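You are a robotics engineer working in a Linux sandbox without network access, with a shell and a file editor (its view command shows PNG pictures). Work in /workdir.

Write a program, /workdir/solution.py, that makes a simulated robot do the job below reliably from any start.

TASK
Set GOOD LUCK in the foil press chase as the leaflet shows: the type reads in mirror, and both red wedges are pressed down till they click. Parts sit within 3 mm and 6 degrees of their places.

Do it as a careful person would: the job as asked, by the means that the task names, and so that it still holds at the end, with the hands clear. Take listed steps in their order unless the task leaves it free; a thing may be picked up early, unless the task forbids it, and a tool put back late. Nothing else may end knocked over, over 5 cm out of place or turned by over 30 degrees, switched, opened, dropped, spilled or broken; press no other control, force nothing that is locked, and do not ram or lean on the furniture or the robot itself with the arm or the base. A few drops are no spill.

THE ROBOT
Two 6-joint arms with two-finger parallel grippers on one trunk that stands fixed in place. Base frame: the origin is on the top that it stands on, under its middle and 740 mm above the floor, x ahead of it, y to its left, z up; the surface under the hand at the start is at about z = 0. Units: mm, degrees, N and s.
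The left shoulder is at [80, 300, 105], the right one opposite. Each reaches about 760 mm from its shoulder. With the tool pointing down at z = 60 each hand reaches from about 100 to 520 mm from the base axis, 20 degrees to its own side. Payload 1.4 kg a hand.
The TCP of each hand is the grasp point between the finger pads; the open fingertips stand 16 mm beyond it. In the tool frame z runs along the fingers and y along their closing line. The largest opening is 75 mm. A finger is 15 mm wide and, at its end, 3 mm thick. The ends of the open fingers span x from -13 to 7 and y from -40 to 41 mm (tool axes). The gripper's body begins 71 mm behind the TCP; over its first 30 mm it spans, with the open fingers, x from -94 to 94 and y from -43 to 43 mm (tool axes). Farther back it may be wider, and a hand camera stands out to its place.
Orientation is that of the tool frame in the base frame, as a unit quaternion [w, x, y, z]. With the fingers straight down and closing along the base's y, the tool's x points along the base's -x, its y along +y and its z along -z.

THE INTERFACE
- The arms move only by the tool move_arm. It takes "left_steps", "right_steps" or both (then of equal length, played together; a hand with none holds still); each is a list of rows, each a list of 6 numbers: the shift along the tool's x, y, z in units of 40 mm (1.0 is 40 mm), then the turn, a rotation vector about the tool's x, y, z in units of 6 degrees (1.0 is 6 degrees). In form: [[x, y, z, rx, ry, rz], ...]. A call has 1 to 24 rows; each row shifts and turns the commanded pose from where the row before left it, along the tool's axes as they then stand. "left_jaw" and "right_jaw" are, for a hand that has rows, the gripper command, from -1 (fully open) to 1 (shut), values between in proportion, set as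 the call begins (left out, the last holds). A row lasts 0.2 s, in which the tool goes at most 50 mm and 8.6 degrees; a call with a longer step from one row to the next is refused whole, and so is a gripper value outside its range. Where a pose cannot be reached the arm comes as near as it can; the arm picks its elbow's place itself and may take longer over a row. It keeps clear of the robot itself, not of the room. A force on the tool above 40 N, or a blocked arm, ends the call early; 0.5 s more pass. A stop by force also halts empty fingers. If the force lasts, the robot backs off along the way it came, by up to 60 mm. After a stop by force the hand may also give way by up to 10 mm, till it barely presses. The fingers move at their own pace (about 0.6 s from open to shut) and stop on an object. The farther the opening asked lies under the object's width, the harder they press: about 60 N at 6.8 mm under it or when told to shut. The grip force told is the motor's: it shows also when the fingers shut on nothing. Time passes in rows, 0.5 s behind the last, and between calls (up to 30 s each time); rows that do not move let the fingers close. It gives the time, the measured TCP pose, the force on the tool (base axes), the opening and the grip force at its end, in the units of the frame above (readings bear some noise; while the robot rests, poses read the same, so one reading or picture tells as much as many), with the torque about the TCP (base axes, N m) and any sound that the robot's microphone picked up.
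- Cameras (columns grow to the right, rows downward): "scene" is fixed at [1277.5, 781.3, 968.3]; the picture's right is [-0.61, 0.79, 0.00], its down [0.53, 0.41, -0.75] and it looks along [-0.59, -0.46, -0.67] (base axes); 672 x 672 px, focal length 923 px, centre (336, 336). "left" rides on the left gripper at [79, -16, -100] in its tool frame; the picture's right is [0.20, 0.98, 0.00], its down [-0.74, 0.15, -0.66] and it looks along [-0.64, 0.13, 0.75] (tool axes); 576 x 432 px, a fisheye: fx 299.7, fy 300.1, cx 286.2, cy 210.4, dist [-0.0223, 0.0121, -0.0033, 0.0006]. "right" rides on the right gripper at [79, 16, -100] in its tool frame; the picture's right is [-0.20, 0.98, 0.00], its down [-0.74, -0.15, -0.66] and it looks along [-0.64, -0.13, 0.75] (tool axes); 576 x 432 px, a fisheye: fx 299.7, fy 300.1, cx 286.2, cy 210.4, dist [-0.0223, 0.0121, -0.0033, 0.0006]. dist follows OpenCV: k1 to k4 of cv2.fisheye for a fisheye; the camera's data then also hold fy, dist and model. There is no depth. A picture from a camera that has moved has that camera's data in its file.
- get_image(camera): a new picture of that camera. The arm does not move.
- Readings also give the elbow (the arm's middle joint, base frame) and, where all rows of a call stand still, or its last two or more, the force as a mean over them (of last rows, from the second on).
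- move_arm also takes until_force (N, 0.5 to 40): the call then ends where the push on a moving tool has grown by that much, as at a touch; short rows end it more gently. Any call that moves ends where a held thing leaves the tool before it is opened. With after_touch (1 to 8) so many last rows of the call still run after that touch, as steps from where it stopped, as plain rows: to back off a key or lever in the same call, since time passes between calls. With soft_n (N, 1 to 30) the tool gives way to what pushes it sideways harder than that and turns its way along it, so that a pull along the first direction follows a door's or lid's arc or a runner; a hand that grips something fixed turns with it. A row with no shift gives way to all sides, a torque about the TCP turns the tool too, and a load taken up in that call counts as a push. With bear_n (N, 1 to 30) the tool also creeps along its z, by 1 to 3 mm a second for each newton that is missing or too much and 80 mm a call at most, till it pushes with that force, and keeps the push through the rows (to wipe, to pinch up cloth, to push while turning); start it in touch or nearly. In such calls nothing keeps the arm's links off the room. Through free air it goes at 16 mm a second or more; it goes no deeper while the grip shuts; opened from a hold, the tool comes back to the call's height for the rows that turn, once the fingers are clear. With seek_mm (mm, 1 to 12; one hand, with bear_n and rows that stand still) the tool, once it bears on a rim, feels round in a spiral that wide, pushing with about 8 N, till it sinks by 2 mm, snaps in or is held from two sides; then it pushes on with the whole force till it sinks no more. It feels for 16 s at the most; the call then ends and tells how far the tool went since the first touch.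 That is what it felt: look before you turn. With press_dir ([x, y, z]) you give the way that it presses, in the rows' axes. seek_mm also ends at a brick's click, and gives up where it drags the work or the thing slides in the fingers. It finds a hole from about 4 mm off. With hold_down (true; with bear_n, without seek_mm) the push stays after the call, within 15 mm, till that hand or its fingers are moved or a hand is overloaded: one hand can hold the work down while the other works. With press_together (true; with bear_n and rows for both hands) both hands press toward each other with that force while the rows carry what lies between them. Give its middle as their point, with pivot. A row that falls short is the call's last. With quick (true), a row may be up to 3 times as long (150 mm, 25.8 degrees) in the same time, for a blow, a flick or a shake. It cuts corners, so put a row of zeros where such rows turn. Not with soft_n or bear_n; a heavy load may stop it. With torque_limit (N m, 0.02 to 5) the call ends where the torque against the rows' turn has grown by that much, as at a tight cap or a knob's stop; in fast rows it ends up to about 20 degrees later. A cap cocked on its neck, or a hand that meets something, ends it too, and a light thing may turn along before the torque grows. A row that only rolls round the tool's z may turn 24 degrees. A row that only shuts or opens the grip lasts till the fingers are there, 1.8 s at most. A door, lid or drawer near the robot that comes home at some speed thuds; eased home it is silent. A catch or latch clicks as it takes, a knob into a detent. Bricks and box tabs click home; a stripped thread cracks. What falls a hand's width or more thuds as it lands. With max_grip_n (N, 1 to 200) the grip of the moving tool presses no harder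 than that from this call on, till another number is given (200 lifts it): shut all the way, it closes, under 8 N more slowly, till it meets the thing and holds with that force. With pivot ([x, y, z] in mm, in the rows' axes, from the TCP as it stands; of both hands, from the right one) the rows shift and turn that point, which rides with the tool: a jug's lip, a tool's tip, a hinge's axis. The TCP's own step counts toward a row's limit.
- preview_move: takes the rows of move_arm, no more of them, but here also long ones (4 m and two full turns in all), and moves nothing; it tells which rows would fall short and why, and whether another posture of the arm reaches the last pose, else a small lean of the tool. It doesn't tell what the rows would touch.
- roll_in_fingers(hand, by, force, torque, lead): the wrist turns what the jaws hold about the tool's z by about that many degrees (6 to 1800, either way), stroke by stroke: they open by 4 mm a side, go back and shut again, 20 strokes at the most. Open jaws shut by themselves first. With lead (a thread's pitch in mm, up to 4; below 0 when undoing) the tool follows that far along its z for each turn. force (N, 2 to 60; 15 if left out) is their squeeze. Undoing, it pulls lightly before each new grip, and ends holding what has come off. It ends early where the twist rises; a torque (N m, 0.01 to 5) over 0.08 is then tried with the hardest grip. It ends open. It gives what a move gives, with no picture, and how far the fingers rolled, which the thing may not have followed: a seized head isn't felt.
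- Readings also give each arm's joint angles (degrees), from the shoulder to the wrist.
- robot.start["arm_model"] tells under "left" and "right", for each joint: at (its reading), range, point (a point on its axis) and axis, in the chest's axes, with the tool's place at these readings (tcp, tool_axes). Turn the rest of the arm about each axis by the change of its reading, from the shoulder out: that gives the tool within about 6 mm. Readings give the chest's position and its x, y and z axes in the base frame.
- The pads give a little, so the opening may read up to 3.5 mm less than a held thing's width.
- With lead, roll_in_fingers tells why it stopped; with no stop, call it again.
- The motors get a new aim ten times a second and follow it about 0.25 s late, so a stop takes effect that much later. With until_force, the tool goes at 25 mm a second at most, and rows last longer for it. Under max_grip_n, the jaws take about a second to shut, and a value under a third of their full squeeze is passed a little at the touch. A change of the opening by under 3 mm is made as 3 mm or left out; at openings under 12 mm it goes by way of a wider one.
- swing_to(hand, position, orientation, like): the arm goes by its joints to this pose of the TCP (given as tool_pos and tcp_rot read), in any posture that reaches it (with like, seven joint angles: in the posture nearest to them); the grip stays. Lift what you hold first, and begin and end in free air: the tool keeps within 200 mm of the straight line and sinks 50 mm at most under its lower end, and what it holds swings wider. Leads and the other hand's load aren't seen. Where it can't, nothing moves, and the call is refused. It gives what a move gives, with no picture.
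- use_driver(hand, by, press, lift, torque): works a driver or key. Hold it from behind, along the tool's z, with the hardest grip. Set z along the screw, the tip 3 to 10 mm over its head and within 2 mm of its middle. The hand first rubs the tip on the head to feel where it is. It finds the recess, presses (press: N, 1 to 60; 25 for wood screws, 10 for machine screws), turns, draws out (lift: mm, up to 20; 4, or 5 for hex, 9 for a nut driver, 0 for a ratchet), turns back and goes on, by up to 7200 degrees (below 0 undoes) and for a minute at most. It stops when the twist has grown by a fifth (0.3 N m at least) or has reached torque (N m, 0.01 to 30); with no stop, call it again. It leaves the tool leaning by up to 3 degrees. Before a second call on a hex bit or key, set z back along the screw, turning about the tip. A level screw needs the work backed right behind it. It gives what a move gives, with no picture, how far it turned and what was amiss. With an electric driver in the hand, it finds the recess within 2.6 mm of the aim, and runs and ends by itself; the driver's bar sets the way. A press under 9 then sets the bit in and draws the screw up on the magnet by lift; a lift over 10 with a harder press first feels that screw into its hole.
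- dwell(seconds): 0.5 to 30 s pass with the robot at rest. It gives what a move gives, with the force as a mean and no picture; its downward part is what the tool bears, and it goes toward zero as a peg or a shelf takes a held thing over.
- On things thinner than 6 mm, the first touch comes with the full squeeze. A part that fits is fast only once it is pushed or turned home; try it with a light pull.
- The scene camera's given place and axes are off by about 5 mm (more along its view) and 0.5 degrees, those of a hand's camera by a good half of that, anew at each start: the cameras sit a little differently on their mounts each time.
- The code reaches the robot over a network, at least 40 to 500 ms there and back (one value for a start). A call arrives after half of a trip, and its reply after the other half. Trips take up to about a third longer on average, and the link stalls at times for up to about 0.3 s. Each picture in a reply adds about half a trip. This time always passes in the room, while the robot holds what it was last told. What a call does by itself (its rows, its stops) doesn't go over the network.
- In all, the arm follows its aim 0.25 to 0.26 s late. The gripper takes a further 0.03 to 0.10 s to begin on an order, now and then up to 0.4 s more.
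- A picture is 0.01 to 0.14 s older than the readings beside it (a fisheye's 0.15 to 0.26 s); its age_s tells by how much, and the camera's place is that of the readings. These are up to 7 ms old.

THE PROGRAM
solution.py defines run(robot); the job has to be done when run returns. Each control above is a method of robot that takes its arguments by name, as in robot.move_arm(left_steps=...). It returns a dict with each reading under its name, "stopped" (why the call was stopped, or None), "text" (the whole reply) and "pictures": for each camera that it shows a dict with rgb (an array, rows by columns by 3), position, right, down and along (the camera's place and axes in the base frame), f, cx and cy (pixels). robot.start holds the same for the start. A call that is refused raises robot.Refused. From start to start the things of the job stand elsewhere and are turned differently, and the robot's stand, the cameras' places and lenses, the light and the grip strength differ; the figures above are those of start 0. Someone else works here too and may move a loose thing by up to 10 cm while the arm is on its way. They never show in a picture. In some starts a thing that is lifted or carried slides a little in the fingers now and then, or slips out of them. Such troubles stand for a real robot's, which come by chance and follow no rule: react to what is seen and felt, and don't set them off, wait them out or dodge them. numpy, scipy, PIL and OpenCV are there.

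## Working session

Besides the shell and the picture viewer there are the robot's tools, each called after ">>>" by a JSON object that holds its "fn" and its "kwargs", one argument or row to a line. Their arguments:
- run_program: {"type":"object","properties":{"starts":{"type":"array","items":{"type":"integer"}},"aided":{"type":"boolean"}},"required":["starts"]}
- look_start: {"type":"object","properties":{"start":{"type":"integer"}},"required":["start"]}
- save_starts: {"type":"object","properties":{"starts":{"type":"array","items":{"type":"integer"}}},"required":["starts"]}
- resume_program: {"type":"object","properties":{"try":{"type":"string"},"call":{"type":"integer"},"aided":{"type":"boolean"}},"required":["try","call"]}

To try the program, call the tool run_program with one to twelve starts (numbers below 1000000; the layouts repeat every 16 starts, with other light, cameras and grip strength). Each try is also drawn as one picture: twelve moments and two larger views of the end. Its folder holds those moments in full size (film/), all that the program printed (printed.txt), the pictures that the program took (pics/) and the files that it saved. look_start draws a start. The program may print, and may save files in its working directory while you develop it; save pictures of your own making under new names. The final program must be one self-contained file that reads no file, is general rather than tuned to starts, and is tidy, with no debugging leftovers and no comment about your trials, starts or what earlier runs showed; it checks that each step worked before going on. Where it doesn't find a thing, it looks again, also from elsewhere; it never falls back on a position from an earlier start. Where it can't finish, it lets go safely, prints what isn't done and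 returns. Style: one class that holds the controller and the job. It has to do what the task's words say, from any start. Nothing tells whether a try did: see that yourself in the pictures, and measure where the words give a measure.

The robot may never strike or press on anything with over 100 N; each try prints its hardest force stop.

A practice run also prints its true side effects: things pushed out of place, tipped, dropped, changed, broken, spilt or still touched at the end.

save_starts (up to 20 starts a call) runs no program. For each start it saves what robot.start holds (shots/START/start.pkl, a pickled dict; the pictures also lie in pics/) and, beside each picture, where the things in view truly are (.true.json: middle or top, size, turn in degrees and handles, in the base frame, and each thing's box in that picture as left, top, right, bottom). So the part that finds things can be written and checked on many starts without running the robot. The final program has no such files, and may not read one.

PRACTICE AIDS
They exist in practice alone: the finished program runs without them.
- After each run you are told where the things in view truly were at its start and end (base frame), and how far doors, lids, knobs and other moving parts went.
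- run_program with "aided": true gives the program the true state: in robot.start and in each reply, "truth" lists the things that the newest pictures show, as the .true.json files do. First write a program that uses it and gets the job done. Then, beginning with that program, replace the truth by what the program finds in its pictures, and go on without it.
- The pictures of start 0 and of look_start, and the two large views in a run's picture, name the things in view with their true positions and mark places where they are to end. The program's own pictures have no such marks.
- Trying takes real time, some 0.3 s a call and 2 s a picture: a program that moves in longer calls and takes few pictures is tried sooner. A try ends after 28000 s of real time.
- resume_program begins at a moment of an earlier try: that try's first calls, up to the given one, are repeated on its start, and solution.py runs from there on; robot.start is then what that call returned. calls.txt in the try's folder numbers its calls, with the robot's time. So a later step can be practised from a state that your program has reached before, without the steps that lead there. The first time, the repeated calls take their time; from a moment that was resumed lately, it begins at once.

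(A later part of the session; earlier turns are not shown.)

```bash
cd /workdir && cat src/d_vision.py src/d_vision2.py
```

```text
# ---------------------------------------------------------------- pictures


def make_view(picture):
    """A picture with its lens, and the camera's pose as it was read."""
    pose = shift(*picture["position"])
    pose[:3, :3] = Rotation.from_matrix(np.c_[picture["right"], picture["down"], picture["along"]]).as_matrix()
    view = Record(image=picture["rgb"].astype(np.float32), pose=pose, bend=picture.get("dist"), blockers=[],
                  focal=np.array([picture["f"], picture.get("fy", picture["f"])]),
                  centre=np.array([picture["cx"], picture["cy"]]) - 0.5)
    view.clear = np.zeros(view.image.shape[:2], np.uint8)
    view.clear[2:-2, 2:-2] = 1
    if view.bend is not None:
        rows, columns = np.indices(view.clear.shape)
        view.clear[np.hypot(columns - view.centre[0], rows - view.centre[1]) > 1.02 * view.focal[0]] = 0
    return view


def project(view, points):
    """The pixels of points that are given in the camera's frame."""
    if view.bend is None:
        return points[..., :2] / np.maximum(points[..., 2:], 1) * view.focal + view.centre
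    radius = np.hypot(points[..., 0], points[..., 1]) + 1e-9
    angle = np.arctan2(radius, points[..., 2])
    bent = angle * np.polyval(np.r_[view.bend[::-1], 1], np.minimum(angle, 1.5) ** 2)
    return points[..., :2] * (bent / radius)[..., None] * view.focal + view.centre


def sight_lines(view, pixels):
    """The directions, in the camera's frame, in which pixels look."""
    flat = (np.asarray(pixels, float) - view.centre) / view.focal
    if view.bend is None:
        return unit(np.concatenate([flat, np.ones_like(flat[..., :1])], -1))
    bent = angle = np.linalg.norm(flat, axis=-1, keepdims=True)
    for _ in range(4):
        angle = bent / np.polyval(np.r_[view.bend[::-1], 1], angle ** 2)
    return np.concatenate([unit(flat) * np.sin(angle), np.cos(angle)], -1)


def pixels_of(view, pose, points):
    return project(view, carry(invert(view.pose) @ pose, points))


def ground_point(view, pixel, height):
    way = view.pose[:3, :3] @ sight_lines(view, pixel)
    return view.pose[:3, 3] + way * (height - view.pose[2, 3]) / min(way[2], -1e-3)


def sample(image, pixels, mode=cv2.INTER_CUBIC):
    grid = pixels.reshape(len(pixels), -1, 2).astype(np.float32)
    return cv2.remap(image, grid, None, mode).reshape(pixels.shape[:-1] + image.shape[2:])


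def silhouette(view, pose, solids, grow=0):
    """The mask of the pixels that solids cover."""
    mask = np.zeros(view.clear.shape, np.uint8)
    shares = np.linspace(0, 1, 7)[:, None, None, None]
    for body in solids:
        points = (shares * body.corners[:, None] + (1 - shares) * body.corners).reshape(-1, 3)
        points = carry(invert(view.pose) @ pose, points)
        pixels = project(view, points[points[:, 2] > 1]).clip(-3000, 3000)
        if len(pixels) > 2:
            cv2.fillConvexPoly(mask, cv2.convexHull(pixels.round().astype(np.int32)), 1)
    return cv2.dilate(mask, np.ones((2 * grow + 1,) * 2, np.uint8))


def is_hidden(eye, points, solids, margin):
    """Whether the lines from the eye to the points pass through solids grown by the margin."""
    hidden = np.zeros(len(points), bool)
    for body in solids:
        room = margin - body.planes[:, 3] - body.planes[:, :3] @ eye
        rate = (points - eye) @ body.planes[:, :3].T + 1e-9
        enter = np.where(rate < 0, room / rate, 0).max(1)
        hidden |= np.maximum(enter, 0) < np.minimum(np.where(rate > 0, room / rate, 1).min(1), 1)
    return hidden


def is_shaded(view, pose, shape):
    """Whether a part is close under the camera's own gripper."""
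    x, y, z = carry(invert(view.blockers[-1][0]) @ pose, shape.middle)
    return np.bool(view.bend is not None and -90 < x < 25 and abs(y) < 45 and z < 90)


def visible_edges(view, shape, pose, others=()):
    """The edge samples that the view shows: points, pixels, normals in the picture, channels."""
    points, ways, left, right, outline, crease = shape.edges.transpose(1, 0, 2)
    eye = carry(invert(pose), view.pose[:3, 3])
    sight = unit(eye - points)
    on_left, on_right = (left * sight).sum(1), (right * sight).sum(1)
    both = np.minimum(on_left, on_right) > 0.1
    single = on_left * on_right < 0
    channels = crease * both[:, None] + outline * (single * np.sign(on_left))[:, None]
    if shape.kind == "spacer":           # its top is bright unless it mirrors the gripper; its sides barely show
        top = 1.0 * (left @ pose[2, :3] > 0.7) - (right @ pose[2, :3] > 0.7)
        channels = np.where(((top != 0) & (both | ~is_shaded(view, pose, shape)))[:, None], top[:, None] * LIGHT,
                            channels * is_shaded(view, pose, shape))
    shown = channels.any(1)
    if shape.kind == "chase":
        shown &= ~is_hidden(eye, points, shape.solids, -0.05)
    for other_pose, solids in list(others) + ([] if shape.kind == "fingers" else view.blockers):
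        back = invert(other_pose)
        shown &= ~is_hidden(carry(back, view.pose[:3, 3]), carry(back @ pose, points), solids, 0.7)
    pixels = pixels_of(view, pose, points)
    shown &= sample(view.clear, pixels[None], cv2.INTER_NEAREST)[0] > 0
    along = unit(pixels_of(view, pose, points + 0.3 * ways) - pixels)[shown]
    return Record(points=points[shown], pixels=pixels[shown], normals=along[:, ::-1] * [1, -1],
                  channels=channels[shown], either=np.abs(channels[shown, 0]) == ANY[0],
                  share=shown.sum() / max(1, channels.any(1).sum()))


def contrast(edges, across):
    """How well colour steps (edge, ..., colour) across the edges agree with their channels."""
    step = np.einsum("e...c,ec->e...", across, edges.channels.astype(np.float32))
    step[edges.either] = np.sqrt(np.square(across[edges.either]).mean(-1))
    return step


def search(view, shape, poses, radius, others=(), stride=1):
    """Slides each pose's edges over the picture. Returns (score, pose) pairs, the best first."""
    if not hasattr(view, "slope"):
        smooth = cv2.GaussianBlur(view.image, (0, 0), 1.0)
        view.slope = [cv2.Sobel(smooth, -1, *order) / 4 * view.clear[..., None] for order in ((1, 0), (0, 1))]
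    steps = np.arange(-(radius // stride), radius // stride + 1) * stride
    offsets = np.stack(np.meshgrid(steps, steps), -1).reshape(-1, 2)
    found = []
    for pose in poses:
        edges = visible_edges(view, shape, pose, others)
        if len(edges.points) < 8:
            continue
        spots = edges.pixels[:, None] + offsets
        by_x, by_y = (sample(slope, spots, cv2.INTER_LINEAR) for slope in view.slope)
        x, y = edges.normals.T[..., None, None].astype(np.float32)
        step, skew = contrast(edges, by_x * x + by_y * y), contrast(edges, by_x * y - by_y * x) ** 2
        scores = ((step * np.abs(step) - skew * edges.either[:, None]) / (step ** 2 + skew + 25)).sum(0) / (len(step) + 10)
        middle = carry(pose, shape.middle)
        pixel = pixels_of(view, pose, shape.middle) + offsets[scores.argmax()]
        if shape.kind == "fingers" or middle[2] > 14 and shape.kind != "chase" or view.pose[2, 3] < 80:
            eye = view.pose[:3, 3]
            moved = eye + view.pose[:3, :3] @ sight_lines(view, pixel) * np.linalg.norm(middle - eye)
        else:
            moved = ground_point(view, pixel, middle[2])
        found.append((scores.max(), shift(*moved - middle) @ pose))
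    return sorted(found, key=lambda hit: -hit[0])


def find_edges(view, edges, reach):
    """Looks across each edge sample for its step. Returns the offsets and whether there is one."""
    steps = np.arange(-reach - 1, reach + 1.01, 0.5)
    along = edges.normals[:, ::-1] * [-1, 1]
    spots = (edges.pixels[:, None, None] + edges.normals[:, None, None] * steps[:, None, None]
             + along[:, None, None] * np.array([-1.5, -0.5, 0.5, 1.5])[:, None])
    profile = sample(view.image, spots).mean(2)
    rise = contrast(edges, profile[:, 2:] - profile[:, :-2])
    before, here, after = rise[:, :-2], rise[:, 1:-1], rise[:, 2:]
    worth = here * np.exp(-(steps[2:-2] / reach) ** 2) * (here >= np.maximum(before, after))
    best = np.arange(len(rise)), worth.argmax(1)
    fine = (before - after)[best] / (2 * (before - 2 * here + after)[best] - 1e-9)
    offsets = steps[2:-2][best[1]] + 0.5 * fine.clip(-1, 1)
    inside = sample(view.clear, (edges.pixels + edges.normals * offsets[:, None])[None], cv2.INTER_NEAREST)[0] > 0
    return offsets, (worth.max(1) > 3) & inside


def refine(view, shape, pose, spread, prior=None, axes=np.eye(4), others=(), reaches=(4, 3, 2, 2)):
    """Fits a pose to the picture's edges. It may leave the prior by about `spread`: three shifts
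    along the given axes and three turns round them, through the shape's middle."""
    prior = pose if prior is None else prior
    pivot = shift(*carry(prior, shape.middle) - axes[:3, 3]) @ axes
    back = invert(pivot) @ prior
    state = untwist(invert(pivot) @ pose @ invert(back))
    firmness = np.diag(1 / np.square(spread))
    for reach in reaches:
        edges = visible_edges(view, shape, pose, others)
        if len(edges.points) < 8:
            return None
        offsets, seen = find_edges(view, edges, reach)

        def misses(at):
            return ((pixels_of(view, pivot @ twist(at) @ back, edges.points) - edges.pixels)
                    * edges.normals).sum(1) - offsets

        for _ in range(3):
            miss, jacobian = slopes(misses, state)
            weights = seen / (1 + (miss / (reach / 5)) ** 2) / 0.7 ** 2
            normal = jacobian.T @ (jacobian * weights[:, None]) + firmness
            state = state - np.linalg.solve(normal, jacobian.T @ (weights * miss) + firmness @ state)
        pose = pivot @ twist(state) @ back
    agree = seen & (np.abs(misses(state)) < 0.7)
    return Record(pose=pose, change=state, covariance=np.linalg.inv(normal), quality=agree.mean(),
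                  count=agree.sum(), share=edges.share)

def cover_balls(view, balls):
    """Takes what the balls hide out of the view."""
    points = carry(invert(view.pose), balls[:, :3])
    for point, radius in zip(points, balls[:, 3]):
        if point[2] > 0 and np.linalg.norm(point) > radius:
            size = np.linalg.norm(project(view, point + radius * unit(np.cross(point, X))) - project(view, point))
            cv2.circle(view.clear, project(view, point).clip(-3000, 3000).astype(int), int(1.1 * size) + 2, 0, -1)


def tints(view):
    return np.log(cv2.GaussianBlur(view.image, (0, 0), 0.8) + 12)


def find_fixture(view, shape):
    """Looks all over the bench for the chase or the leaflet. Returns the best fit, if it is good."""
    step, yaw_step = shape.grain
    places = np.stack(np.meshgrid(np.arange(120, 760, step), np.arange(-480, 480, step), 0), -1).reshape(-1, 3)
    image, guesses = np.dstack([tints(view), view.clear]).astype(np.float32), []
    for yaw in range(0, 360, yaw_step):
        points = places[:, None] + carry(turn(Z, yaw), shape.pairs[:, :2].reshape(-1, 3))
        colours = sample(image, pixels_of(view, np.eye(4), points), cv2.INTER_NEAREST)
        first, second = colours[:, ::2], colours[:, 1::2]
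        agree = ((first - second)[..., :3] * shape.pairs[:, 2]).sum(-1).clip(-1, 1)
        shown = first[..., 3] * second[..., 3]
        scores = (agree * shown).mean(1) / np.sqrt(shown.mean(1) + 0.05)
        guesses.append((scores.max(), shift(*places[scores.argmax()]) @ turn(Z, yaw)))
    poses = [pose @ turn(Z, share * yaw_step) for _, pose in sorted(guesses, key=lambda guess: -guess[0])[:8]
             for share in (-0.6, -0.4, -0.2, 0, 0.2, 0.4, 0.6)]
    fits = [refine(view, shape, pose, (20, 20, 12, 1, 1, 5), reaches=(6, 4, 3, 2))
            for _, pose in search(view, shape, poses, 20, stride=2)[:4]]
    best = max(filter(None, fits), key=lambda fit: fit.count, default=None)
    return best if best and best.quality > 0.62 and best.count > 45 else None


def in_range(view, points):
    """Whether parts at these points would be near enough, and seen steeply enough, to be told."""
    return np.linalg.norm(points - view.pose[:3, 3], axis=-1) < min(380, 2.3 * (view.pose[2, 3] - 12))


def find_spots(view, covers):
    """Patches on the bench with the colour of a part, as (kind, point) pairs."""
    step = 2.5
    ground = np.stack(np.meshgrid(*(view.pose[:2, 3:] + np.arange(-380, 380, step)), 12), -1)[:, :, 0]
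    pixels = pixels_of(view, np.eye(4), ground)
    clear = view.clear.copy()
    for pose, solids in view.blockers + covers:
        clear &= 1 - silhouette(view, pose, solids, 3)
    shown = (sample(clear, pixels, cv2.INTER_NEAREST) > 0) & (np.linalg.norm(ground - view.pose[:3, 3], axis=-1) < 460)
    if shown.sum() < 500:
        return []
    tint = sample(tints(view), pixels, cv2.INTER_LINEAR) @ np.c_[RED / 0.7, WARM / 0.7, LIGHT]
    bench = np.median(tint[shown & (tint[..., 0] <= np.percentile(tint[shown, 0], 60))], axis=0)
    tint = np.where(shown[..., None], tint - bench, 0)
    around = (cv2.medianBlur((128 + 100 * tint).clip(0, 255).astype(np.uint8), 35) - 128.0) / 100
    red, warm, light = np.moveaxis(tint - around, -1, 0)
    wedge = red > 0.65
    brass = (warm > 0.5) & (cv2.dilate(wedge.astype(np.uint8), np.ones((5, 5))) == 0)
    grey = (red > 0.06) & (cv2.dilate((wedge | brass).astype(np.uint8), np.ones((7, 7))) == 0)
    spots = []
    for kind, mask, size, fill in (("wedge", wedge, 9, 0.3), ("type", brass, 11, 0.4),
                                   ("spacer", grey & (light > 0.2), 9, 0.2), ("bar", grey & (light < -0.3), 41, 0.09)):
        share = cv2.GaussianBlur(cv2.blur(np.float32(mask & shown), (size, size)), (0, 0), size / 6)
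        peaks = (share == cv2.dilate(share, np.ones((size + 2, size + 2)))) & (share > fill)
        for point in ground[peaks & (around[..., 0] < 0.12) & in_range(view, ground)]:
            if all(np.linalg.norm(point - other) > step * size for name, other in spots if name == kind):
                spots.append((kind, point))
    return spots


def match_letters(view, pose, slack):
    """Compares the face of a block at about this pose with every letter: (score, name, pose), the best first."""
    half = np.array(PATTERNS["O"].shape[::-1]) // 2 + round(slack / GRAIN)
    points = np.stack(np.meshgrid(*[np.arange(-n, n + 1) * GRAIN for n in half], FACE), -1)[:, :, 0]
    patch = sample(view.image, pixels_of(view, pose, points), cv2.INTER_LINEAR) @ np.float32(GOLD)
    found = []
    for name, pattern in PATTERNS.items():
        _, score, _, spot = cv2.minMaxLoc(cv2.matchTemplate(patch, pattern, cv2.TM_CCOEFF_NORMED))
        found.append((score, name, pose @ shift(*(np.array(spot) - round(slack / GRAIN)) * GRAIN)))
    return sorted(found, key=lambda hit: -hit[0])


def pixel_size(view, point):
    return np.linalg.norm(point - view.pose[:3, 3]) / view.focal[0]


def best_fit(view, shape, poses, slack, spread, others, prior=None, tries=3, axes=np.eye(4), least=0.45):
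    """Searches within `slack` mm of the poses, and fits the most promising ones. None if none fits."""
    radius = int(np.clip(slack / pixel_size(view, carry(poses[0], shape.middle)), 2, 70))
    fits = []
    for _, pose in search(view, shape, poses, radius, others, stride=1 + (radius > 14))[:tries]:
        fit = refine(view, shape, pose, spread, prior, axes, others,
                     reaches=(7, 5, 3, 2, 2) if radius > 30 else (3, 2, 2))
        if fit:
            fit.score = max([score for score, _ in search(view, shape, [fit.pose], 0, others)], default=0)
            fits.append(fit)
    fit = max(fits, key=lambda fit: fit.score + fit.quality, default=None)
    return fit if fit and fit.quality > 0.5 and fit.score > least else None


def reads_as(view, name, pose):
    """Whether the block at this pose bears this letter, this way up."""
    turned = [match_letters(view, pose @ turn(Z, angle), 1.6) for angle in ((0,) if name == "O" else (0, 90, 180, 270))]
    score, best, _ = turned[0][0]
    return best == name and score > 0.6 and score >= max(hits[0][0] for hits in turned)


def recognise(view, kind, point, spread, others):
    """Finds out what lies at a spot. Returns its name and its fit, or None."""
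    if kind != "type":
        shape = SHAPES[kind]
        ways = {"bar": [(0, 180, 3)], "spacer": [(0, 180, 12), (1, 180, 12), (3, 180, 12)],
                "wedge": [(0, 180, 12), (1, 360, 12), (3, 360, 12), (5, 180, 12)]}[kind]
        poses = [lying(shape, face, np.r_[point[:2], yaw]) for face, span, step in ways for yaw in range(0, span, step)]
        fit = best_fit(view, shape, poses, 28 if kind == "bar" else 12, spread, others, tries=6)
        return fit and (kind, fit)
    hits = sorted((match_letters(view, shift(*point[:2]) @ turn(Z, yaw), 9)[0] for yaw in range(0, 360, 10)),
                  key=lambda hit: -hit[0])
    for name in dict.fromkeys(name for score, name, _ in hits[:6] if score > 0.5):
        pose = next(pose for _, other, pose in hits if other == name)
        poses = [pose @ turn(Z, yaw) for yaw in (range(0, 180, 6) if name == "O" else range(-12, 13, 6))]
        fit = best_fit(view, SHAPES[name], poses, 2.5, spread, others, tries=6 if name == "O" else 2)
        if fit and reads_as(view, name, fit.pose):
            return name, fit
    return None
```

```bash
cd /workdir && cat src/e_state.py src/f_motion.py
```

```text
class TypeSetter:
    """Keeps a map of the bench, works the arms and sets the type."""

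    def __init__(self, robot):
        self.robot, self.reply = robot, robot.start
        self.command = {hand: self.reading(hand) for hand in SIDE}
        self.joints = {hand: solve(hand, self.command[hand]) for hand in SIDE}
        self.pictured = dict(self.joints)
        self.mount = dict(MOUNT)
        self.jaw = {hand: self.reply[hand + "_opening"] for hand in SIDE}
        self.held = {hand: None for hand in SIDE}
        self.barred = {hand: [] for hand in SIDE}
        self.chase = self.leaflet = None
        self.parts, self.views, self.last_seen, self.clicks = [], {}, {}, 0
        self.outlook, self.stands, self.scanned, self.working = {}, [], np.zeros(len(BENCH), bool), None
        self.random = np.random.default_rng(0)
        # One Kalman filter holds the errors of the arms and of the scene camera, and the things' places.
        self.state, self.covariance = np.zeros(0), np.zeros((0, 0))
        self.slots = {hand: self.add_states(ERROR_MEANS, ERROR_SIZES) for hand in SIDE}
        self.slots["scene"] = self.add_states(np.zeros(6), [5, 5, 12, 0.5, 0.5, 0.5])
        for hand in SIDE:
            self.learn(lambda errors: true_frames(hand, self.joints[hand], errors)[3, :3, 3], self.slots[hand],
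                       self.command[hand][:3, 3], 5 ** 2 * np.eye(3))

    # ------------------------------------------------------------ the map

    def add_states(self, values, sizes):
        slots = len(self.state) + np.arange(len(values))
        self.state = np.r_[self.state, values]
        self.covariance = np.pad(self.covariance, (0, len(values)))
        self.covariance[slots, slots] = np.square(sizes)
        return slots

    def learn(self, predict, slots, measured, noise, limit=np.inf):
        """Takes in a measurement, unless it surprises by more than the limit."""
        state, across = self.state, self.covariance[:, slots]
        for _ in range(3):
            value, jacobian = slopes(predict, state[slots])
            news = measured - value + jacobian @ (state - self.state)[slots]
            weight = np.linalg.inv(jacobian @ across[slots] @ jacobian.T + noise)
            state = self.state + across @ jacobian.T @ weight @ news
        if news @ weight @ news > limit:
            return False
        self.state = state
        self.covariance = self.covariance - across @ jacobian.T @ weight @ jacobian @ across.T
        return True

    def loosen(self, hand):
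        """The joints' play is known the less, the farther they have turned since the last picture."""
        slots = self.slots[hand][PLAY]
        kept = np.exp(-np.abs(self.joints[hand] - self.pictured[hand]) / 6 - 0.03)
        self.state[slots] *= kept
        self.covariance[slots] *= kept[:, None]
        self.covariance[:, slots] *= kept
        self.covariance[slots, slots] += (1 - kept ** 2) * ERROR_SIZES[PLAY] ** 2
        self.pictured[hand] = self.joints[hand]

    def errors(self, hand):
        return self.state[self.slots[hand]]

    def reading(self, hand):
        w, x, y, z = self.reply[hand + "_tcp_rot"]
        pose = shift(*self.reply[hand + "_tool_pos"])
        pose[:3, :3] = Rotation.from_quat([x, y, z, w]).as_matrix()
        return pose

    def tool(self, hand):
        """Where the tool truly is."""
        return true_frames(hand, self.joints[hand], self.errors(hand))[3]

    def new_thing(self, name, shape, pose):
        thing = Record(name=name, shape=shape, slots=self.add_states(np.zeros(3), np.zeros(3)), seen=None, seat=None)
        self.lay(thing, pose)
        return thing

    def lay(self, thing, pose, doubt=100.0):
        """Notes that a thing lies on the bench at about this pose."""
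        thing.where = "bench"
        thing.face, self.state[thing.slots] = place_of(thing.shape, pose)
        self.covariance[thing.slots] = self.covariance[:, thing.slots] = 0
        self.covariance[thing.slots, thing.slots] = doubt ** 2

    def knows(self, part):
        return any(part is other for other in self.parts)

    def forget(self, part):
        self.last_seen[part.name] = self.middle_of(part)
        self.parts = [other for other in self.parts if other is not part]
        self.held = {hand: None if held is part else held for hand, held in self.held.items()}

    def pose_of(self, thing):
        if thing.where == "bench":
            return lying(thing.shape, thing.face, self.state[thing.slots])
        return (self.pose_of(self.chase) if thing.where == "chase" else self.tool(thing.where)) @ thing.local

    def middle_of(self, thing):
        return carry(self.pose_of(thing), thing.shape.middle)

    # ------------------------------------------------------------ looking

    def camera_pose(self, view, errors):
        if view.camera == "scene":
            return view.read @ twist(errors)
        return true_frames(view.camera, view.joints, errors)[3] @ self.mount[view.camera]

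    def take_view(self, camera, picture=None):
        view = self.views[camera] = make_view(picture or self.robot.get_image(camera=camera)["pictures"][camera])
        view.camera, view.read = camera, view.pose
        if camera in SIDE:
            view.joints = self.joints[camera] = solve(camera, view.read @ invert(MOUNT[camera]))
            view.fingers = fingers_shape(self.reply[camera + "_opening"])
            self.loosen(camera)
        self.aim(view)
        for hand in SIDE:
            if hand != camera:
                frames = true_frames(hand, self.joints[hand], self.errors(hand))
                cover_balls(view, arm_balls(frames, hand_balls(hand, self.jaw[hand])))
        return view

    def aim(self, view):
        """Gives a view the camera's pose as it is now known, and what stands in its way."""
        view.pose = self.camera_pose(view, self.state[self.slots[view.camera]])
        view.blockers = [(np.eye(4), POLE[:1] + TURRETS)]
        if view.camera in SIDE:
            view.blockers.append((view.pose @ invert(self.mount[view.camera]), view.fingers.solids))

    def neighbours(self, thing, point):
        things = self.parts + [self.chase, self.leaflet]
        return [(self.pose_of(other), other.shape.solids) for other in things if other and other is not thing
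                and (other.shape.kind == "leaflet" or np.linalg.norm((self.middle_of(other) - point)[:2]) < 200)]

    def hidden_by_leaflet(self, camera, points, margin):
        if not self.leaflet:
            return np.zeros(len(points), bool)
        back = invert(self.pose_of(self.leaflet))
        return is_hidden(carry(back, camera[:3, 3]), carry(back, points), LEAFLET.solids, margin)

    def find_fingers(self, view):
        """Finds how the camera sits on the gripper, from the outline of the fingers."""
        hand = view.camera
        tool = view.pose @ invert(MOUNT[hand])
        poses = [shift(*depth * view.pose[:3, 2]) @ tool for depth in range(-9, 10, 3)]
        fit = best_fit(view, view.fingers, poses, 9, (3, 3, 4, 0.25, 0.25, 0.25), (), tool)
        if fit and fit.quality > 0.7:
            self.mount[hand] = invert(fit.pose) @ view.pose
            self.aim(view)
            self.outlook[hand] = cv2.erode(view.clear & 1 - silhouette(view, fit.pose, view.fingers.solids),
                                           np.ones((31, 31)), borderValue=0)

    def note(self, view, thing, fit, limit=np.inf):
        """Learns from where a view shows a thing on the bench."""
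        seen_from, middle = view.pose, carry(fit.pose, thing.shape.middle)
        sight = np.r_[middle - view.pose[:3, 3], 0, 0, 0]
        range_error, sizes = {"chase": (0.001, [0.1] * 3 + [0.08] * 3), "leaflet": (0.01, [2] * 3 + [0.7] * 3),
                              "bar": (0.03, [0.7] * 3 + [3, 3, 0.5])}.get(thing.shape.kind, (0.015, [0.4] * 3 + [3, 3, 1]))
        noise = fit.covariance + np.diag(np.square(sizes)) + range_error ** 2 * np.outer(sight, sight)

        def miss(values):
            pose = seen_from @ invert(self.camera_pose(view, values[:-3])) @ lying(thing.shape, thing.face, values[-3:])
            return untwist(about(-middle, pose @ invert(fit.pose)))

        taken = self.learn(miss, np.r_[self.slots[view.camera], thing.slots], np.zeros(6), noise, limit)
        self.aim(view)
        return taken

    def doubt(self, view, thing):
        """How far a thing may show from where it is expected: three shifts and three turns."""
        slots = np.r_[self.slots[view.camera], thing.slots]
        middle, back = self.middle_of(thing), invert(self.pose_of(thing))

        def miss(values):
            pose = view.pose @ invert(self.camera_pose(view, values[:-3])) @ lying(thing.shape, thing.face, values[-3:])
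            return untwist(about(-middle, pose @ back))

        jacobian = slopes(miss, self.state[slots])[1]
        return np.sqrt(np.diag(jacobian @ self.covariance[np.ix_(slots, slots)] @ jacobian.T))

    def track(self, view, thing, sought=False):
        """Looks for a thing where it was. A part that is plainly gone is struck off the map."""
        pose, shape, middle = self.pose_of(thing), thing.shape, self.middle_of(thing)
        others = self.neighbours(thing, middle)
        edges = visible_edges(view, shape, pose, others)
        is_part = shape.kind not in ("chase", "leaflet")
        if edges.share < (0.6 if is_part and not sought else 0.25) or (is_part and not sought and not in_range(view, middle)):
            return
        doubt = self.doubt(view, thing)
        turns = np.arange(-1, 1.01, 0.25) * 2.5 * doubt[5] if doubt[5] > 1 else [0]
        poses = [about(middle, turn(Z, angle)) @ pose for angle in turns]
        fit = thing.name != "block" and best_fit(view, shape, poses, 3 * doubt[:3].max() + 3,
                                                 2 * doubt + [2, 2, 2, 0.5, 0.5, 3], others, pose)
        plain = edges.share > 0.9 and in_range(view, middle)
        if fit and (shape.kind != "type" or not plain or reads_as(view, thing.name, fit.pose)):
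            thing.seen = view
            if not self.note(view, thing, fit, 30 if is_part else 80) and is_part:
                self.lay(thing, fit.pose)
                self.note(view, thing, fit)
        elif is_part and plain:
            self.forget(thing)

    def discover(self, view):
        """Adds the parts that a view shows and the map lacks."""
        covers = [(self.pose_of(thing), thing.shape.solids) for thing in [self.chase, self.leaflet] + self.parts
                  if thing and (thing.where != "bench" or thing.seen is view or thing.shape.kind in ("chase", "leaflet"))]
        for kind, point in find_spots(view, covers + [(np.eye(4), PLATES)]):
            near = [part for part in self.parts if part.where == "bench" and part.shape.kind == kind
                    and np.linalg.norm(self.middle_of(part) - point) < (75 if kind == "bar" else 20)]
            if any(part.seen is view for part in near) or kind in ("spacer", "bar") and self.hidden_by_leaflet(view.pose, point[None], 10):
                continue
            others = self.neighbours(near[0] if near else None, point)
            found = recognise(view, kind, point, (10, 10, 5, 1, 1, 10), others)
            if found and found[1].share > 0.8:
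                name, fit = found
                self.parts = [part for part in self.parts if all(part is not old for old in near)]
                self.parts.append(self.new_thing(name, SHAPES[name], fit.pose))
                self.parts[-1].seen = view
                self.note(view, self.parts[-1], fit)
            elif kind in ("type", "wedge") and not near:
                self.parts.append(self.new_thing("block", SHAPES["block"], shift(*point[:2])))
                self.lay(self.parts[-1], shift(*point[:2]), 5)

    def find_held(self, view, thorough):
        """Measures how a held part sits between the fingers."""
        part, tool = self.held[view.camera], view.pose @ invert(self.mount[view.camera])
        poses = [tool @ about(PAD * Z, turn(Y, angle)) @ part.local for angle in range(-12, 13, 4)]
        fit = best_fit(view, part.shape, poses, 4, (3, 0.5, 1.5, 0.5, 4, 0.5), (), tool @ part.grip, axes=tool, least=0.4)
        if thorough and not fit and part.name != "spacer":
            poses = [tool @ shift(z=slide) @ about(PAD * Z, turn(Y, angle)) @ part.local
                     for angle in range(-42, 43, 6) for slide in (0, 6)]
            fit = best_fit(view, part.shape, poses, 10, (6, 0.5, 6, 0.5, 12, 0.5), (), tries=6, axes=tool)
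            part.grip = invert(tool) @ fit.pose if fit else part.grip
        if fit:
            part.local, part.seen = invert(tool) @ fit.pose, view

    def find_seated(self, view, part, sought):
        """Measures how a part lies in the chase. One that was seen in its seat can only have slid along the row."""
        chase, pose = self.pose_of(self.chase), self.pose_of(part)
        others = self.neighbours(part, pose[:3, 3])
        if visible_edges(view, part.shape, pose, others).share < 0.25 or not in_range(view, pose[:3, 3]):
            return
        rest = pose if part.seat is None else chase @ shift(self.offset(part, part.seat)[0]) @ part.seat @ self.facing(part, pose)
        poses = [pose] + [shift(*along * chase[:3, 0]) @ rest for along in (0, -3, 3, -6, 6, -9)]
        spread = (6, 2, 2.5, 5, 5, 5) if sought or part.seat is None else (6, 1, 0.5, 1, 1, 2)
        fit = best_fit(view, part.shape, poses, 3, spread, others, rest, axes=chase, least=0.3 if part.name == "bar" else 0.45)
        if fit:
            part.local, part.seen = invert(chase) @ fit.pose, view

    def look(self, hand, thorough=True, sought=None):
        """Takes a picture with a hand's camera and brings the map up to date."""
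        view = self.take_view(hand)
        if self.held[hand]:
            self.find_held(view, thorough)
        self.track(view, self.chase)
        if sought and sought.where == "bench":
            self.track(view, sought, True)
        if thorough:
            if self.leaflet:
                self.track(view, self.leaflet)
            for part in sorted(self.parts, key=lambda part: np.linalg.norm(self.middle_of(part) - view.pose[:3, 3])):
                if part.where == "bench" and part is not sought:
                    self.track(view, part)
                elif part.where == "chase" and self.chase.seen is view:
                    self.find_seated(view, part, part.seen is None)
            self.discover(view)
            self.scanned |= self.shown(hand, self.tool(hand)) > 0.3
        return view

    # ------------------------------------------------------------ moving

    def take_reply(self, reply):
        self.reply = reply
        self.joints = {hand: solve(hand, self.reading(hand)) for hand in SIDE}
        self.clicks += "snap" in reply.get("heard", "")

    def send(self, hand, poses, step=40.0, rest=1, **options):
        """Leads the commanded pose through these poses, given as they read. Tells why it stopped, if it did."""
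        path = [self.command[hand]]
        for pose in poses:
            start, whole = path[-1], untwist(invert(path[-1]) @ pose)
            count = int(max(np.linalg.norm(whole[:3]) / step, np.linalg.norm(whole[3:]) / min(8, step / 2))) + 1
            path += [start @ twist(whole * (i + 1) / count) for i in range(count)]
        path += [path[-1]] * rest
        for first in range(0, len(path) - 1, 24):
            piece = path[first:first + 25]
            self.take_reply(self.robot.move_arm(**{hand + "_steps": rows_between(piece)}, **options))
            self.command[hand] = self.reading(hand) if self.reply["stopped"] else piece[-1]
            part = self.held[hand]
            if part and not self.grips(hand, part.width):
                self.forget(part)
                raise RuntimeError(f"the {part.name} slipped out of the fingers")
            if self.reply["stopped"]:
                break
        return self.reply["stopped"]

    def grips(self, hand, width):
        return -4.5 < self.reply[hand + "_opening"] - width < 3

    def arrived(self, hand):
        """Whether a hand in free air has followed its command. The command is known only as a sum of
        rows, so it is drawn towards the reading each time."""
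        length, angle = gap(self.command[hand], self.reading(hand))
        followed = length < 10 and angle < 3
        lag = untwist(invert(self.command[hand]) @ self.reading(hand))
        self.command[hand] = self.command[hand] @ twist(lag * (0.5 if followed else 1))
        return followed and not self.reply["stopped"]

    def set_jaw(self, hand, opening):
        self.send(hand, [], rest=1, **{hand + "_jaw": float(1 - 2 * opening / WIDEST)})
        self.jaw[hand] = self.reply[hand + "_opening"]

    def read_as(self, hand, pose, force):
        """The command that brings the tool truly to this pose, and has it push there with this force."""
        joints = joints_to_read(hand, pose, self.errors(hand))
        if leeway(joints) < -1:
            raise RuntimeError("out of reach")
        return arm_frames(hand, pushing(hand, joints, force))[3]

    def room(self, hand, without=None, parked=False):
        """What an arm has to keep clear of, each with its margin."""
        other = OTHER[hand]
        joints = joints_to_read(other, aimed(other, *PARKED), self.errors(other)) if parked else self.joints[other]
        balls = arm_balls(true_frames(other, joints, self.errors(other)), hand_balls(other, WIDEST)[:25])
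        sideways = [self.middle_of(part)[1] for part in self.parts if part.name != "block"] + [0]
        walls = [(0, 0, 1, -1.5), (1, 0, 0, 110), (0, -1, 0, max(480, max(sideways) + 170)),
                 (0, 1, 0, max(480, 170 - min(sideways)))]
        planes = [np.tile(wall, (10, 1)) for wall in walls]
        groups = [(np.eye(4), POLE + TURRETS, 12), (np.eye(4), PLATES, 0)]
        for thing in self.parts + [self.chase, self.leaflet]:
            if thing and thing is not without and thing.where not in SIDE:
                margin = {"chase": 0.8, "leaflet": 12}.get(thing.shape.kind, 2.5 if thing.where == "bench" else 0.6)
                groups.append((self.pose_of(thing), thing.shape.solids, margin))
        for pose, solids, margin in groups:
            planes += [np.resize(body.planes, (10, 4)) @ invert(pose) - [0, 0, 0, margin] for body in solids]
        return Record(planes=np.array(planes), balls=balls + [0, 0, 0, 14])

    def clearance_at(self, hand, joints, tool_balls, room):
        """How far an arm keeps from the room, from its own upper arm and from the postures that are barred."""
        frames = true_frames(hand, joints, self.errors(hand))
        x, y, z, radius = carry_balls(invert(frames[0]) @ frames[3], tool_balls).T
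        own = np.linalg.norm([x, y, z - z.clip(0, UPPER_ARM)], axis=0) - 0.5 * radius - 45
        barred = [4 * (np.linalg.norm((joints - posture) * [1, 1, 1, 0.7, 0.5, 0.3]) - 4) for posture in self.barred[hand]]
        return min(clearance(arm_balls(frames, tool_balls)[1:], room), own.min(), *barred)

    def allows(self, hand, path):
        """Asks the robot whether it would follow these joint angles near its own body; bars what it would not."""
        poses = [self.command[hand]] + [arm_frames(hand, joints)[3] for joints in path]
        if not any(is_cramped(hand, joints) for joints in path):
            return True
        kept = np.unique(np.linspace(0, len(path), 25).round().astype(int))
        text = self.robot.preview_move(**{hand + "_steps": rows_between([poses[i] for i in kept])})["text"]
        short = re.search(r"fall short: row (\d+)", text)
        if short:
            self.barred[hand].append(path[kept[int(short[1])] - 1])
        return not short

    def sweep(self, hand, start, goal):
        """Joint angles from start to goal, a row apart, along which the tool's height changes evenly."""
        ends = [arm_frames(hand, joints)[3] for joints in (start, goal)]
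        length, angle = gap(*ends)
        count = int(max(length / 30, angle / 7, np.abs(goal - start).max() / 7)) + 1
        path = []
        for share in np.linspace(0, 1, count + 1)[1:]:
            joints = start + share * (goal - start)
            pose = arm_frames(hand, joints)[3]
            pose[2, 3] = (1 - share) * ends[0][2, 3] + share * ends[1][2, 3]
            path.append(solve(hand, pose) if leeway(solve(hand, pose)) > 2 else joints)
        return path

    def find_path(self, hand, goal):
        """A free way from here to a pose, as joint angles."""
        balls, room, errors = hand_balls(hand, max(self.jaw[hand], 25)), self.room(hand), self.errors(hand)
        if self.held[hand]:
            corners = self.held[hand].shape.solids[0].corners
            points = np.unique([a + share * (b - a) for a in corners for b in corners[:2] for share in (0, 0.3, 0.7)], axis=0)
            balls = np.r_[balls, carry_balls(self.held[hand].local, np.c_[points, np.zeros(len(points))])]
        here = self.tool(hand)
        stops = [here, goal] + [above(pose, height) for pose in (here, goal) for height in (20, 50)]
        swings = [self.joints[hand][0], solve(hand, goal)[0]]
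        stops += [aimed(hand, self.random.uniform(min(swings) - 20, max(swings) + 20), *self.random.uniform(
            (170, 80, -110, -20), (400, 170, 110, 20))) for _ in range(70)]
        nodes = joints_to_read(hand, np.array(stops), errors)
        nodes[0] = self.joints[hand]
        if leeway(nodes[1]) < 0:
            raise RuntimeError("out of reach")
        if any(np.abs(nodes[1] - posture).max() < 2 for posture in self.barred[hand]):
            raise RuntimeError("the robot's body is in the way")
        spare = [self.clearance_at(hand, joints, balls, room) if i < 2 or leeway(joints) > 3 else -1
                 for i, joints in enumerate(nodes)]
        kept = [i for i in range(len(nodes)) if i < 2 or spare[i] > 8]
        lengths = np.linalg.norm((nodes[kept, None] - nodes[kept]) * [1.5, 1.5, 1.2, 1, 1, 0.6], axis=-1) + 3
        legs = {}
        for _ in range(400):
            total, before = dijkstra(lengths, indices=1, return_predecessors=True)
            if not np.isfinite(total[0]):
                break
            chain = [0]
            while chain[-1] != 1:
                chain.append(before[chain[-1]])
            for a, b in zip(chain, chain[1:]):
                if (a, b) not in legs:
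                    legs[a, b] = self.sweep(hand, nodes[kept[a]], nodes[kept[b]])
                    wanted = [min(7, spare[kept[a]] - 1)] + [7] * len(legs[a, b])
                    if any(self.clearance_at(hand, joints, balls, room) < least
                           for joints, least in zip(legs[a, b][:-1], wanted)):
                        lengths[a, b] = lengths[b, a] = 0
                        break
            else:
                return [joints for leg in zip(chain, chain[1:]) for joints in legs[leg]]
        raise RuntimeError("no free way")

    def travel(self, hand, goal, opening=None):
        """Takes a hand through free air to a pose; the other one is parked first."""
        self.park(OTHER[hand])
        self.working = hand
        self.drive(hand, goal, opening)

    def park(self, hand):
        if gap(self.tool(hand), aimed(hand, *PARKED))[0] > 40:
            self.drive(hand, aimed(hand, *PARKED))

    def drive(self, hand, goal, opening=None):
        paths = (self.find_path(hand, goal) for _ in range(6))
        poses = [arm_frames(hand, joints)[3] for joints in next((path for path in paths if self.allows(hand, path)), [])]
        if not poses:
            raise RuntimeError("the robot's body is in the way")
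        stopped = self.send(hand, poses, 48, rest=2)
        if not self.arrived(hand):
            raise RuntimeError(stopped or "the arm fell short")
        if opening is not None and abs(opening - self.jaw[hand]) > 2:
            self.set_jaw(hand, opening)
```

```bash
cd /workdir && cat src/g_plan.py src/h_job.py
```

```text
    # ------------------------------------------------------------ searching

    def shown(self, hand, tool):
        """How well the hand's camera would show each point of the bench from this pose, from 0 to 1."""
        view = Record(**{**vars(self.views[hand]), "pose": tool @ self.mount[hand]})
        eye = view.pose[:3, 3]
        clear = sample(self.outlook[hand], pixels_of(view, np.eye(4), BENCH)[None], cv2.INTER_NEAREST)[0] > 0
        clear &= in_range(view, BENCH) & ~is_hidden(eye, BENCH, POLE[:1] + TURRETS, 5)
        clear &= ~self.hidden_by_leaflet(view.pose, BENCH, 5)
        return clear * ((420 - np.linalg.norm(BENCH - eye, axis=1)) / 160).clip(0, 1)

    def survey(self, is_done, centre, spread=220.0, pictures=30):
        """Looks over the bench, from the centre outwards, until is_done() holds."""
        tools = ((hand, aimed(hand, *stand)) for hand in self.outlook for stand in STANDS)
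        self.stands = self.stands or [(hand, tool, self.shown(hand, tool)) for hand, tool in tools
                                      if leeway(solve(hand, tool)) > 9]
        stands, wanted = list(self.stands), np.exp(-np.linalg.norm(BENCH - centre, axis=1) / spread)
        while stands and pictures and not is_done():
            doubtful = sum(np.linalg.norm(BENCH - self.middle_of(part), axis=1) < 30
                           for part in self.parts if part.name == "block")
            worth = [shown @ (wanted * (1 + 10 * doubtful)) / (1 + np.abs(solve(hand, tool) - self.joints[hand]).max() / 200
                                                               + 0.5 * (hand != self.working))
                     for hand, tool, shown in stands]
            for index in np.argsort(worth)[::-1]:
                (hand, tool, shown), stands[index] = stands[index], None
                if self.is_free(hand, tool, WIDEST, self.room(hand, parked=True), 15, (0,)):
                    break
            else:
                break
            stands, pictures = [stand for stand in stands if stand], pictures - 1
            try:
                self.travel(hand, tool, WIDEST)
            except RuntimeError:
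                continue
            self.look(hand)
            wanted *= 1 - 0.9 * shown
        return is_done()

    # ------------------------------------------------------------ planning

    def free_spots(self, part):
        """Places on the bench where a part may be put down to be taken afresh."""
        known = np.array([self.middle_of(thing) for thing in self.parts + [self.chase] if thing.name != "block"])
        room = self.room("left", without=part, parked=True)
        room.planes = room.planes[1:]
        radius = np.linalg.norm(part.shape.size[:2]) / 2 + (10 if part.name == "bar" else 24)
        spots = [spot for spot in BENCH[self.scanned] if np.linalg.norm(known - spot, axis=1).min() < 160
                 and abs(spot[1]) < 390 and clearance(np.r_[spot[:2], 2, radius][None], room) > 0]
        chosen = [self.middle_of(part)] * (part.where == "bench")
        for spot in sorted(spots, key=lambda spot: np.linalg.norm(spot - known[-1])):
            if len(chosen) < 22 and all(np.linalg.norm(other - spot) > 55 for other in chosen):
                chosen.append(spot)
        return chosen

    def is_free(self, hand, tool, opening, room, spare=0.0, heights=(0, 12, LIFT)):
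        """Whether an arm keeps clear of everything at this pose and on the way down to it."""
        balls, errors = hand_balls(hand, opening), self.errors(hand)
        return all(self.clearance_at(hand, joints_to_read(hand, above(tool, height), errors), balls, room) > spare
                   for height in heights)

    def would_reach(self, hand, tool):
        """Whether the robot would let a hand come down to this pose."""
        hover, goal = joints_to_read(hand, np.array([above(tool, LIFT), above(tool, -2)]), self.errors(hand))
        if not is_cramped(hand, goal):
            return True
        self.park(OTHER[hand])
        wide = solve(hand, aimed(hand, min(goal[0], 45), 330, 120))
        if self.allows(hand, np.r_[np.linspace(self.joints[hand], wide, 4)[1:], np.linspace(wide, hover, 5)[1:], [goal]]):
            return True
        self.barred[hand].append(goal)
        return False

    def hold_costs(self, poses, grasps, usable, least, skew=0):
        """The cost of each hand and grasp at each of a part's poses; infinite where the joints can't."""
        tools = skewed(poses[:, None] @ grasps.poses[usable], skew)
        lean = np.degrees(np.arccos(-tools[..., 2, 2].clip(-1, 1)))
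        costs = np.full((len(poses), 2, len(usable)), np.inf)
        for side, hand in enumerate(SIDE):
            low, high = (joints_to_read(hand, at, self.errors(hand)) for at in (tools, above(tools, LIFT)))
            room = np.minimum(leeway(low), leeway(high))
            cost = 6 + grasps.costs[usable] + (lean / 25) ** 2 + (14 - room).clip(0) / 4 + (low[..., 2] - 130).clip(0) / 5
            costs[:, side, usable] = np.where((room >= least) & (hand in self.outlook), cost, np.inf)
        return costs.reshape(len(poses), -1)

    def plan(self, part, seat, skew=0):
        """The next move that brings a part towards its seat, by way of the bench if need be.

        The part's poses and the holds on it form a graph, in which the cheapest chain is sought."""
        grasps, hands = list_grasps(part.name), list(SIDE)
        rooms = {hand: self.room(hand, part, parked=True) for hand in hands}
        seats = [self.pose_of(self.chase) @ seat @ turn(Z, yaw) for yaw in ((0, 180) if part.name in TWO_WAY else (0,))]
        poses = np.array([self.pose_of(part)] + seats)
        ends = len(poses)

        def hold(column):
            return hands[column // len(grasps.poses)], column % len(grasps.poses)

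        @cache
        def fits(row, column):
            hand, index = hold(column)
            tool = skewed(poses[row] @ grasps.poses[index], 0 if row else skew)
            opening = grasps.widths[index] + (RELEASE if 0 < row < ends else GAPE + abs(skew) / 2)
            return self.is_free(hand, tool, opening, rooms[hand])

        costs = np.concatenate([self.hold_costs(poses[:1], grasps, grasps.on_face[part.face], 1.5, skew)]
                               + [self.hold_costs(pose[None], grasps, usable, 4) for pose, usable in zip(seats, grasps.seating)])
        for row, column in np.argwhere(np.isfinite(costs)):
            if not fits(row, column):
                costs[row, column] = np.inf
        if not np.isfinite(costs[0]).any():
            return None
        if not np.isfinite(costs[0] + costs[1:].min(0)).any():
            faces = sorted({0, part.face} | ({1, 2} if part.face == 5 else set()))
            traits = np.c_[grasps.poses[:, :3, :3].reshape(-1, 9).round(3) + 0.0, grasps.on_face[faces].T,
                           np.isfinite(costs).reshape(2 * ends, -1).T]
            distinct = np.isin(np.arange(len(traits)), np.unique(traits, axis=0, return_index=True)[1])
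            for face, spot in product(faces, self.free_spots(part)):
                rests = np.array([lying(part.shape, face, np.r_[spot[:2], yaw]) for yaw in range(0, 360, 15)])
                detour = np.linalg.norm(spot - self.middle_of(self.chase)) / 400
                costs = np.r_[costs, self.hold_costs(rests, grasps, grasps.on_face[face] & distinct, 7) + detour]
                poses = np.r_[poses, rests]
        links = cheapest_chain(costs, range(1, ends), fits)
        if not links:
            return None
        hand, index = hold(links[0][1])
        return Record(hand=hand, grasp=grasps.poses[index], width=grasps.widths[index], skew=skew,
                      goal=poses[links[1][0]], seats=links[1][0] < ends, count=len(links) // 2)


    # ------------------------------------------------------------ the job

    def find_fixtures(self):
        """Finds the chase and the leaflet's stand; the arms draw back if they hide one of them."""
        for hand in SIDE:
            self.find_fingers(self.take_view(hand))
        for swing, roll in ((-12, 40), (-30, 75), (15, 0), (None, None)):
            for camera in ["scene", *self.outlook]:
                missing = [shape for shape in (CHASE, LEAFLET) if not getattr(self, shape.kind)]
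                view = missing and self.take_view(camera)
                for shape in missing:
                    fit = find_fixture(view, shape)
                    if fit:
                        setattr(self, shape.kind, self.new_thing(shape.kind, shape, fit.pose))
                        self.note(view, getattr(self, shape.kind), fit)
            if self.chase and self.leaflet and len(self.outlook) == 2 or swing is None:
                break
            for hand, side in SIDE.items():
                self.drive(hand, aimed(hand, swing, *PARKED[1:], roll=-side * roll))
                if hand not in self.outlook:
                    self.find_fingers(self.take_view(hand))
        if not (self.chase and self.outlook):
            raise RuntimeError("the chase was not found")

    def loose(self, name):
        return [part for part in self.parts if part.name == name and part.seat is None]

    def has_all(self):
        wanted = [name for name, _ in seats()]
        return all(sum(part.name == name for part in self.parts) >= wanted.count(name) for name in wanted)

    def find(self, name):
        """Makes sure that a loose part of this name is on the map."""
        chase = self.middle_of(self.chase)
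        if not (self.survey(lambda: self.loose(name), self.last_seen.get(name, chase), 90, 8)
                or self.survey(lambda: self.loose(name), chase, 300)):
            raise RuntimeError("it was not found")

    def recover(self):
        """Gets the working hand clear and empty."""
        hand = self.working
        if hand and self.tool(hand)[2, 3] < 50:
            self.rise(hand)
        if hand and self.held[hand]:
            self.put_aside(self.held[hand])

    def advance(self, name, seat):
        """Makes one move that brings a part of this name towards its seat."""
        self.find(name)
        part, move = self.choose(name, seat)
        if not move:
            self.drag(part)
        elif self.grip(part, move):
            self.rise(move.hand)
            if move.seats:
                self.insert(part, seat, move.goal)
            else:
                self.set_down(part, move.goal)

    def set_part(self, name, seat):
        """Fills a seat, move by move, and starts afresh after a trouble. A wedge has to click, too."""
        clicks, presses, troubles = self.clicks, 0, []
        for _ in range(24):
            part = next((part for part in self.parts if np.array_equal(part.seat, seat)), None)
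            if part and (name != "wedge" or self.clicks > clicks):
                return
            try:
                if troubles:
                    self.recover()
                if part:
                    presses += 1
                    self.lock(part, (presses - 1) % 3)
                    if presses % 3 == 0 and self.clicks == clicks:
                        part.seat = None
                        raise RuntimeError("it did not click")
                else:
                    self.advance(name, seat)
            except RuntimeError as trouble:
                troubles.append(str(trouble))
                if troubles.count(troubles[-1]) > 3:
                    break
        raise RuntimeError(", ".join(dict.fromkeys(troubles)) or "it did not get into its seat")

    def let_go(self):
        """Leaves both hands empty and clear of the work."""
        for act in (self.recover, lambda: self.park("left"), lambda: self.park("right")):
            try:
                act()
            except RuntimeError as trouble:
                print("While drawing back:", trouble)

    def do_job(self):
        steps = seats()
        try:
            self.find_fixtures()
            self.survey(self.has_all, self.middle_of(self.chase))
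            while steps:
                self.set_part(*steps[0])
                steps.pop(0)
            print("GOOD LUCK is set, and both wedges have clicked.")
        except (RuntimeError, self.robot.Refused) as trouble:
            print(f"Stopped at the {steps[0][0]}: {trouble}. Not done:", ", ".join(name for name, _ in steps))
        finally:
            self.let_go()


def run(robot):
    TypeSetter(robot).do_job()
```

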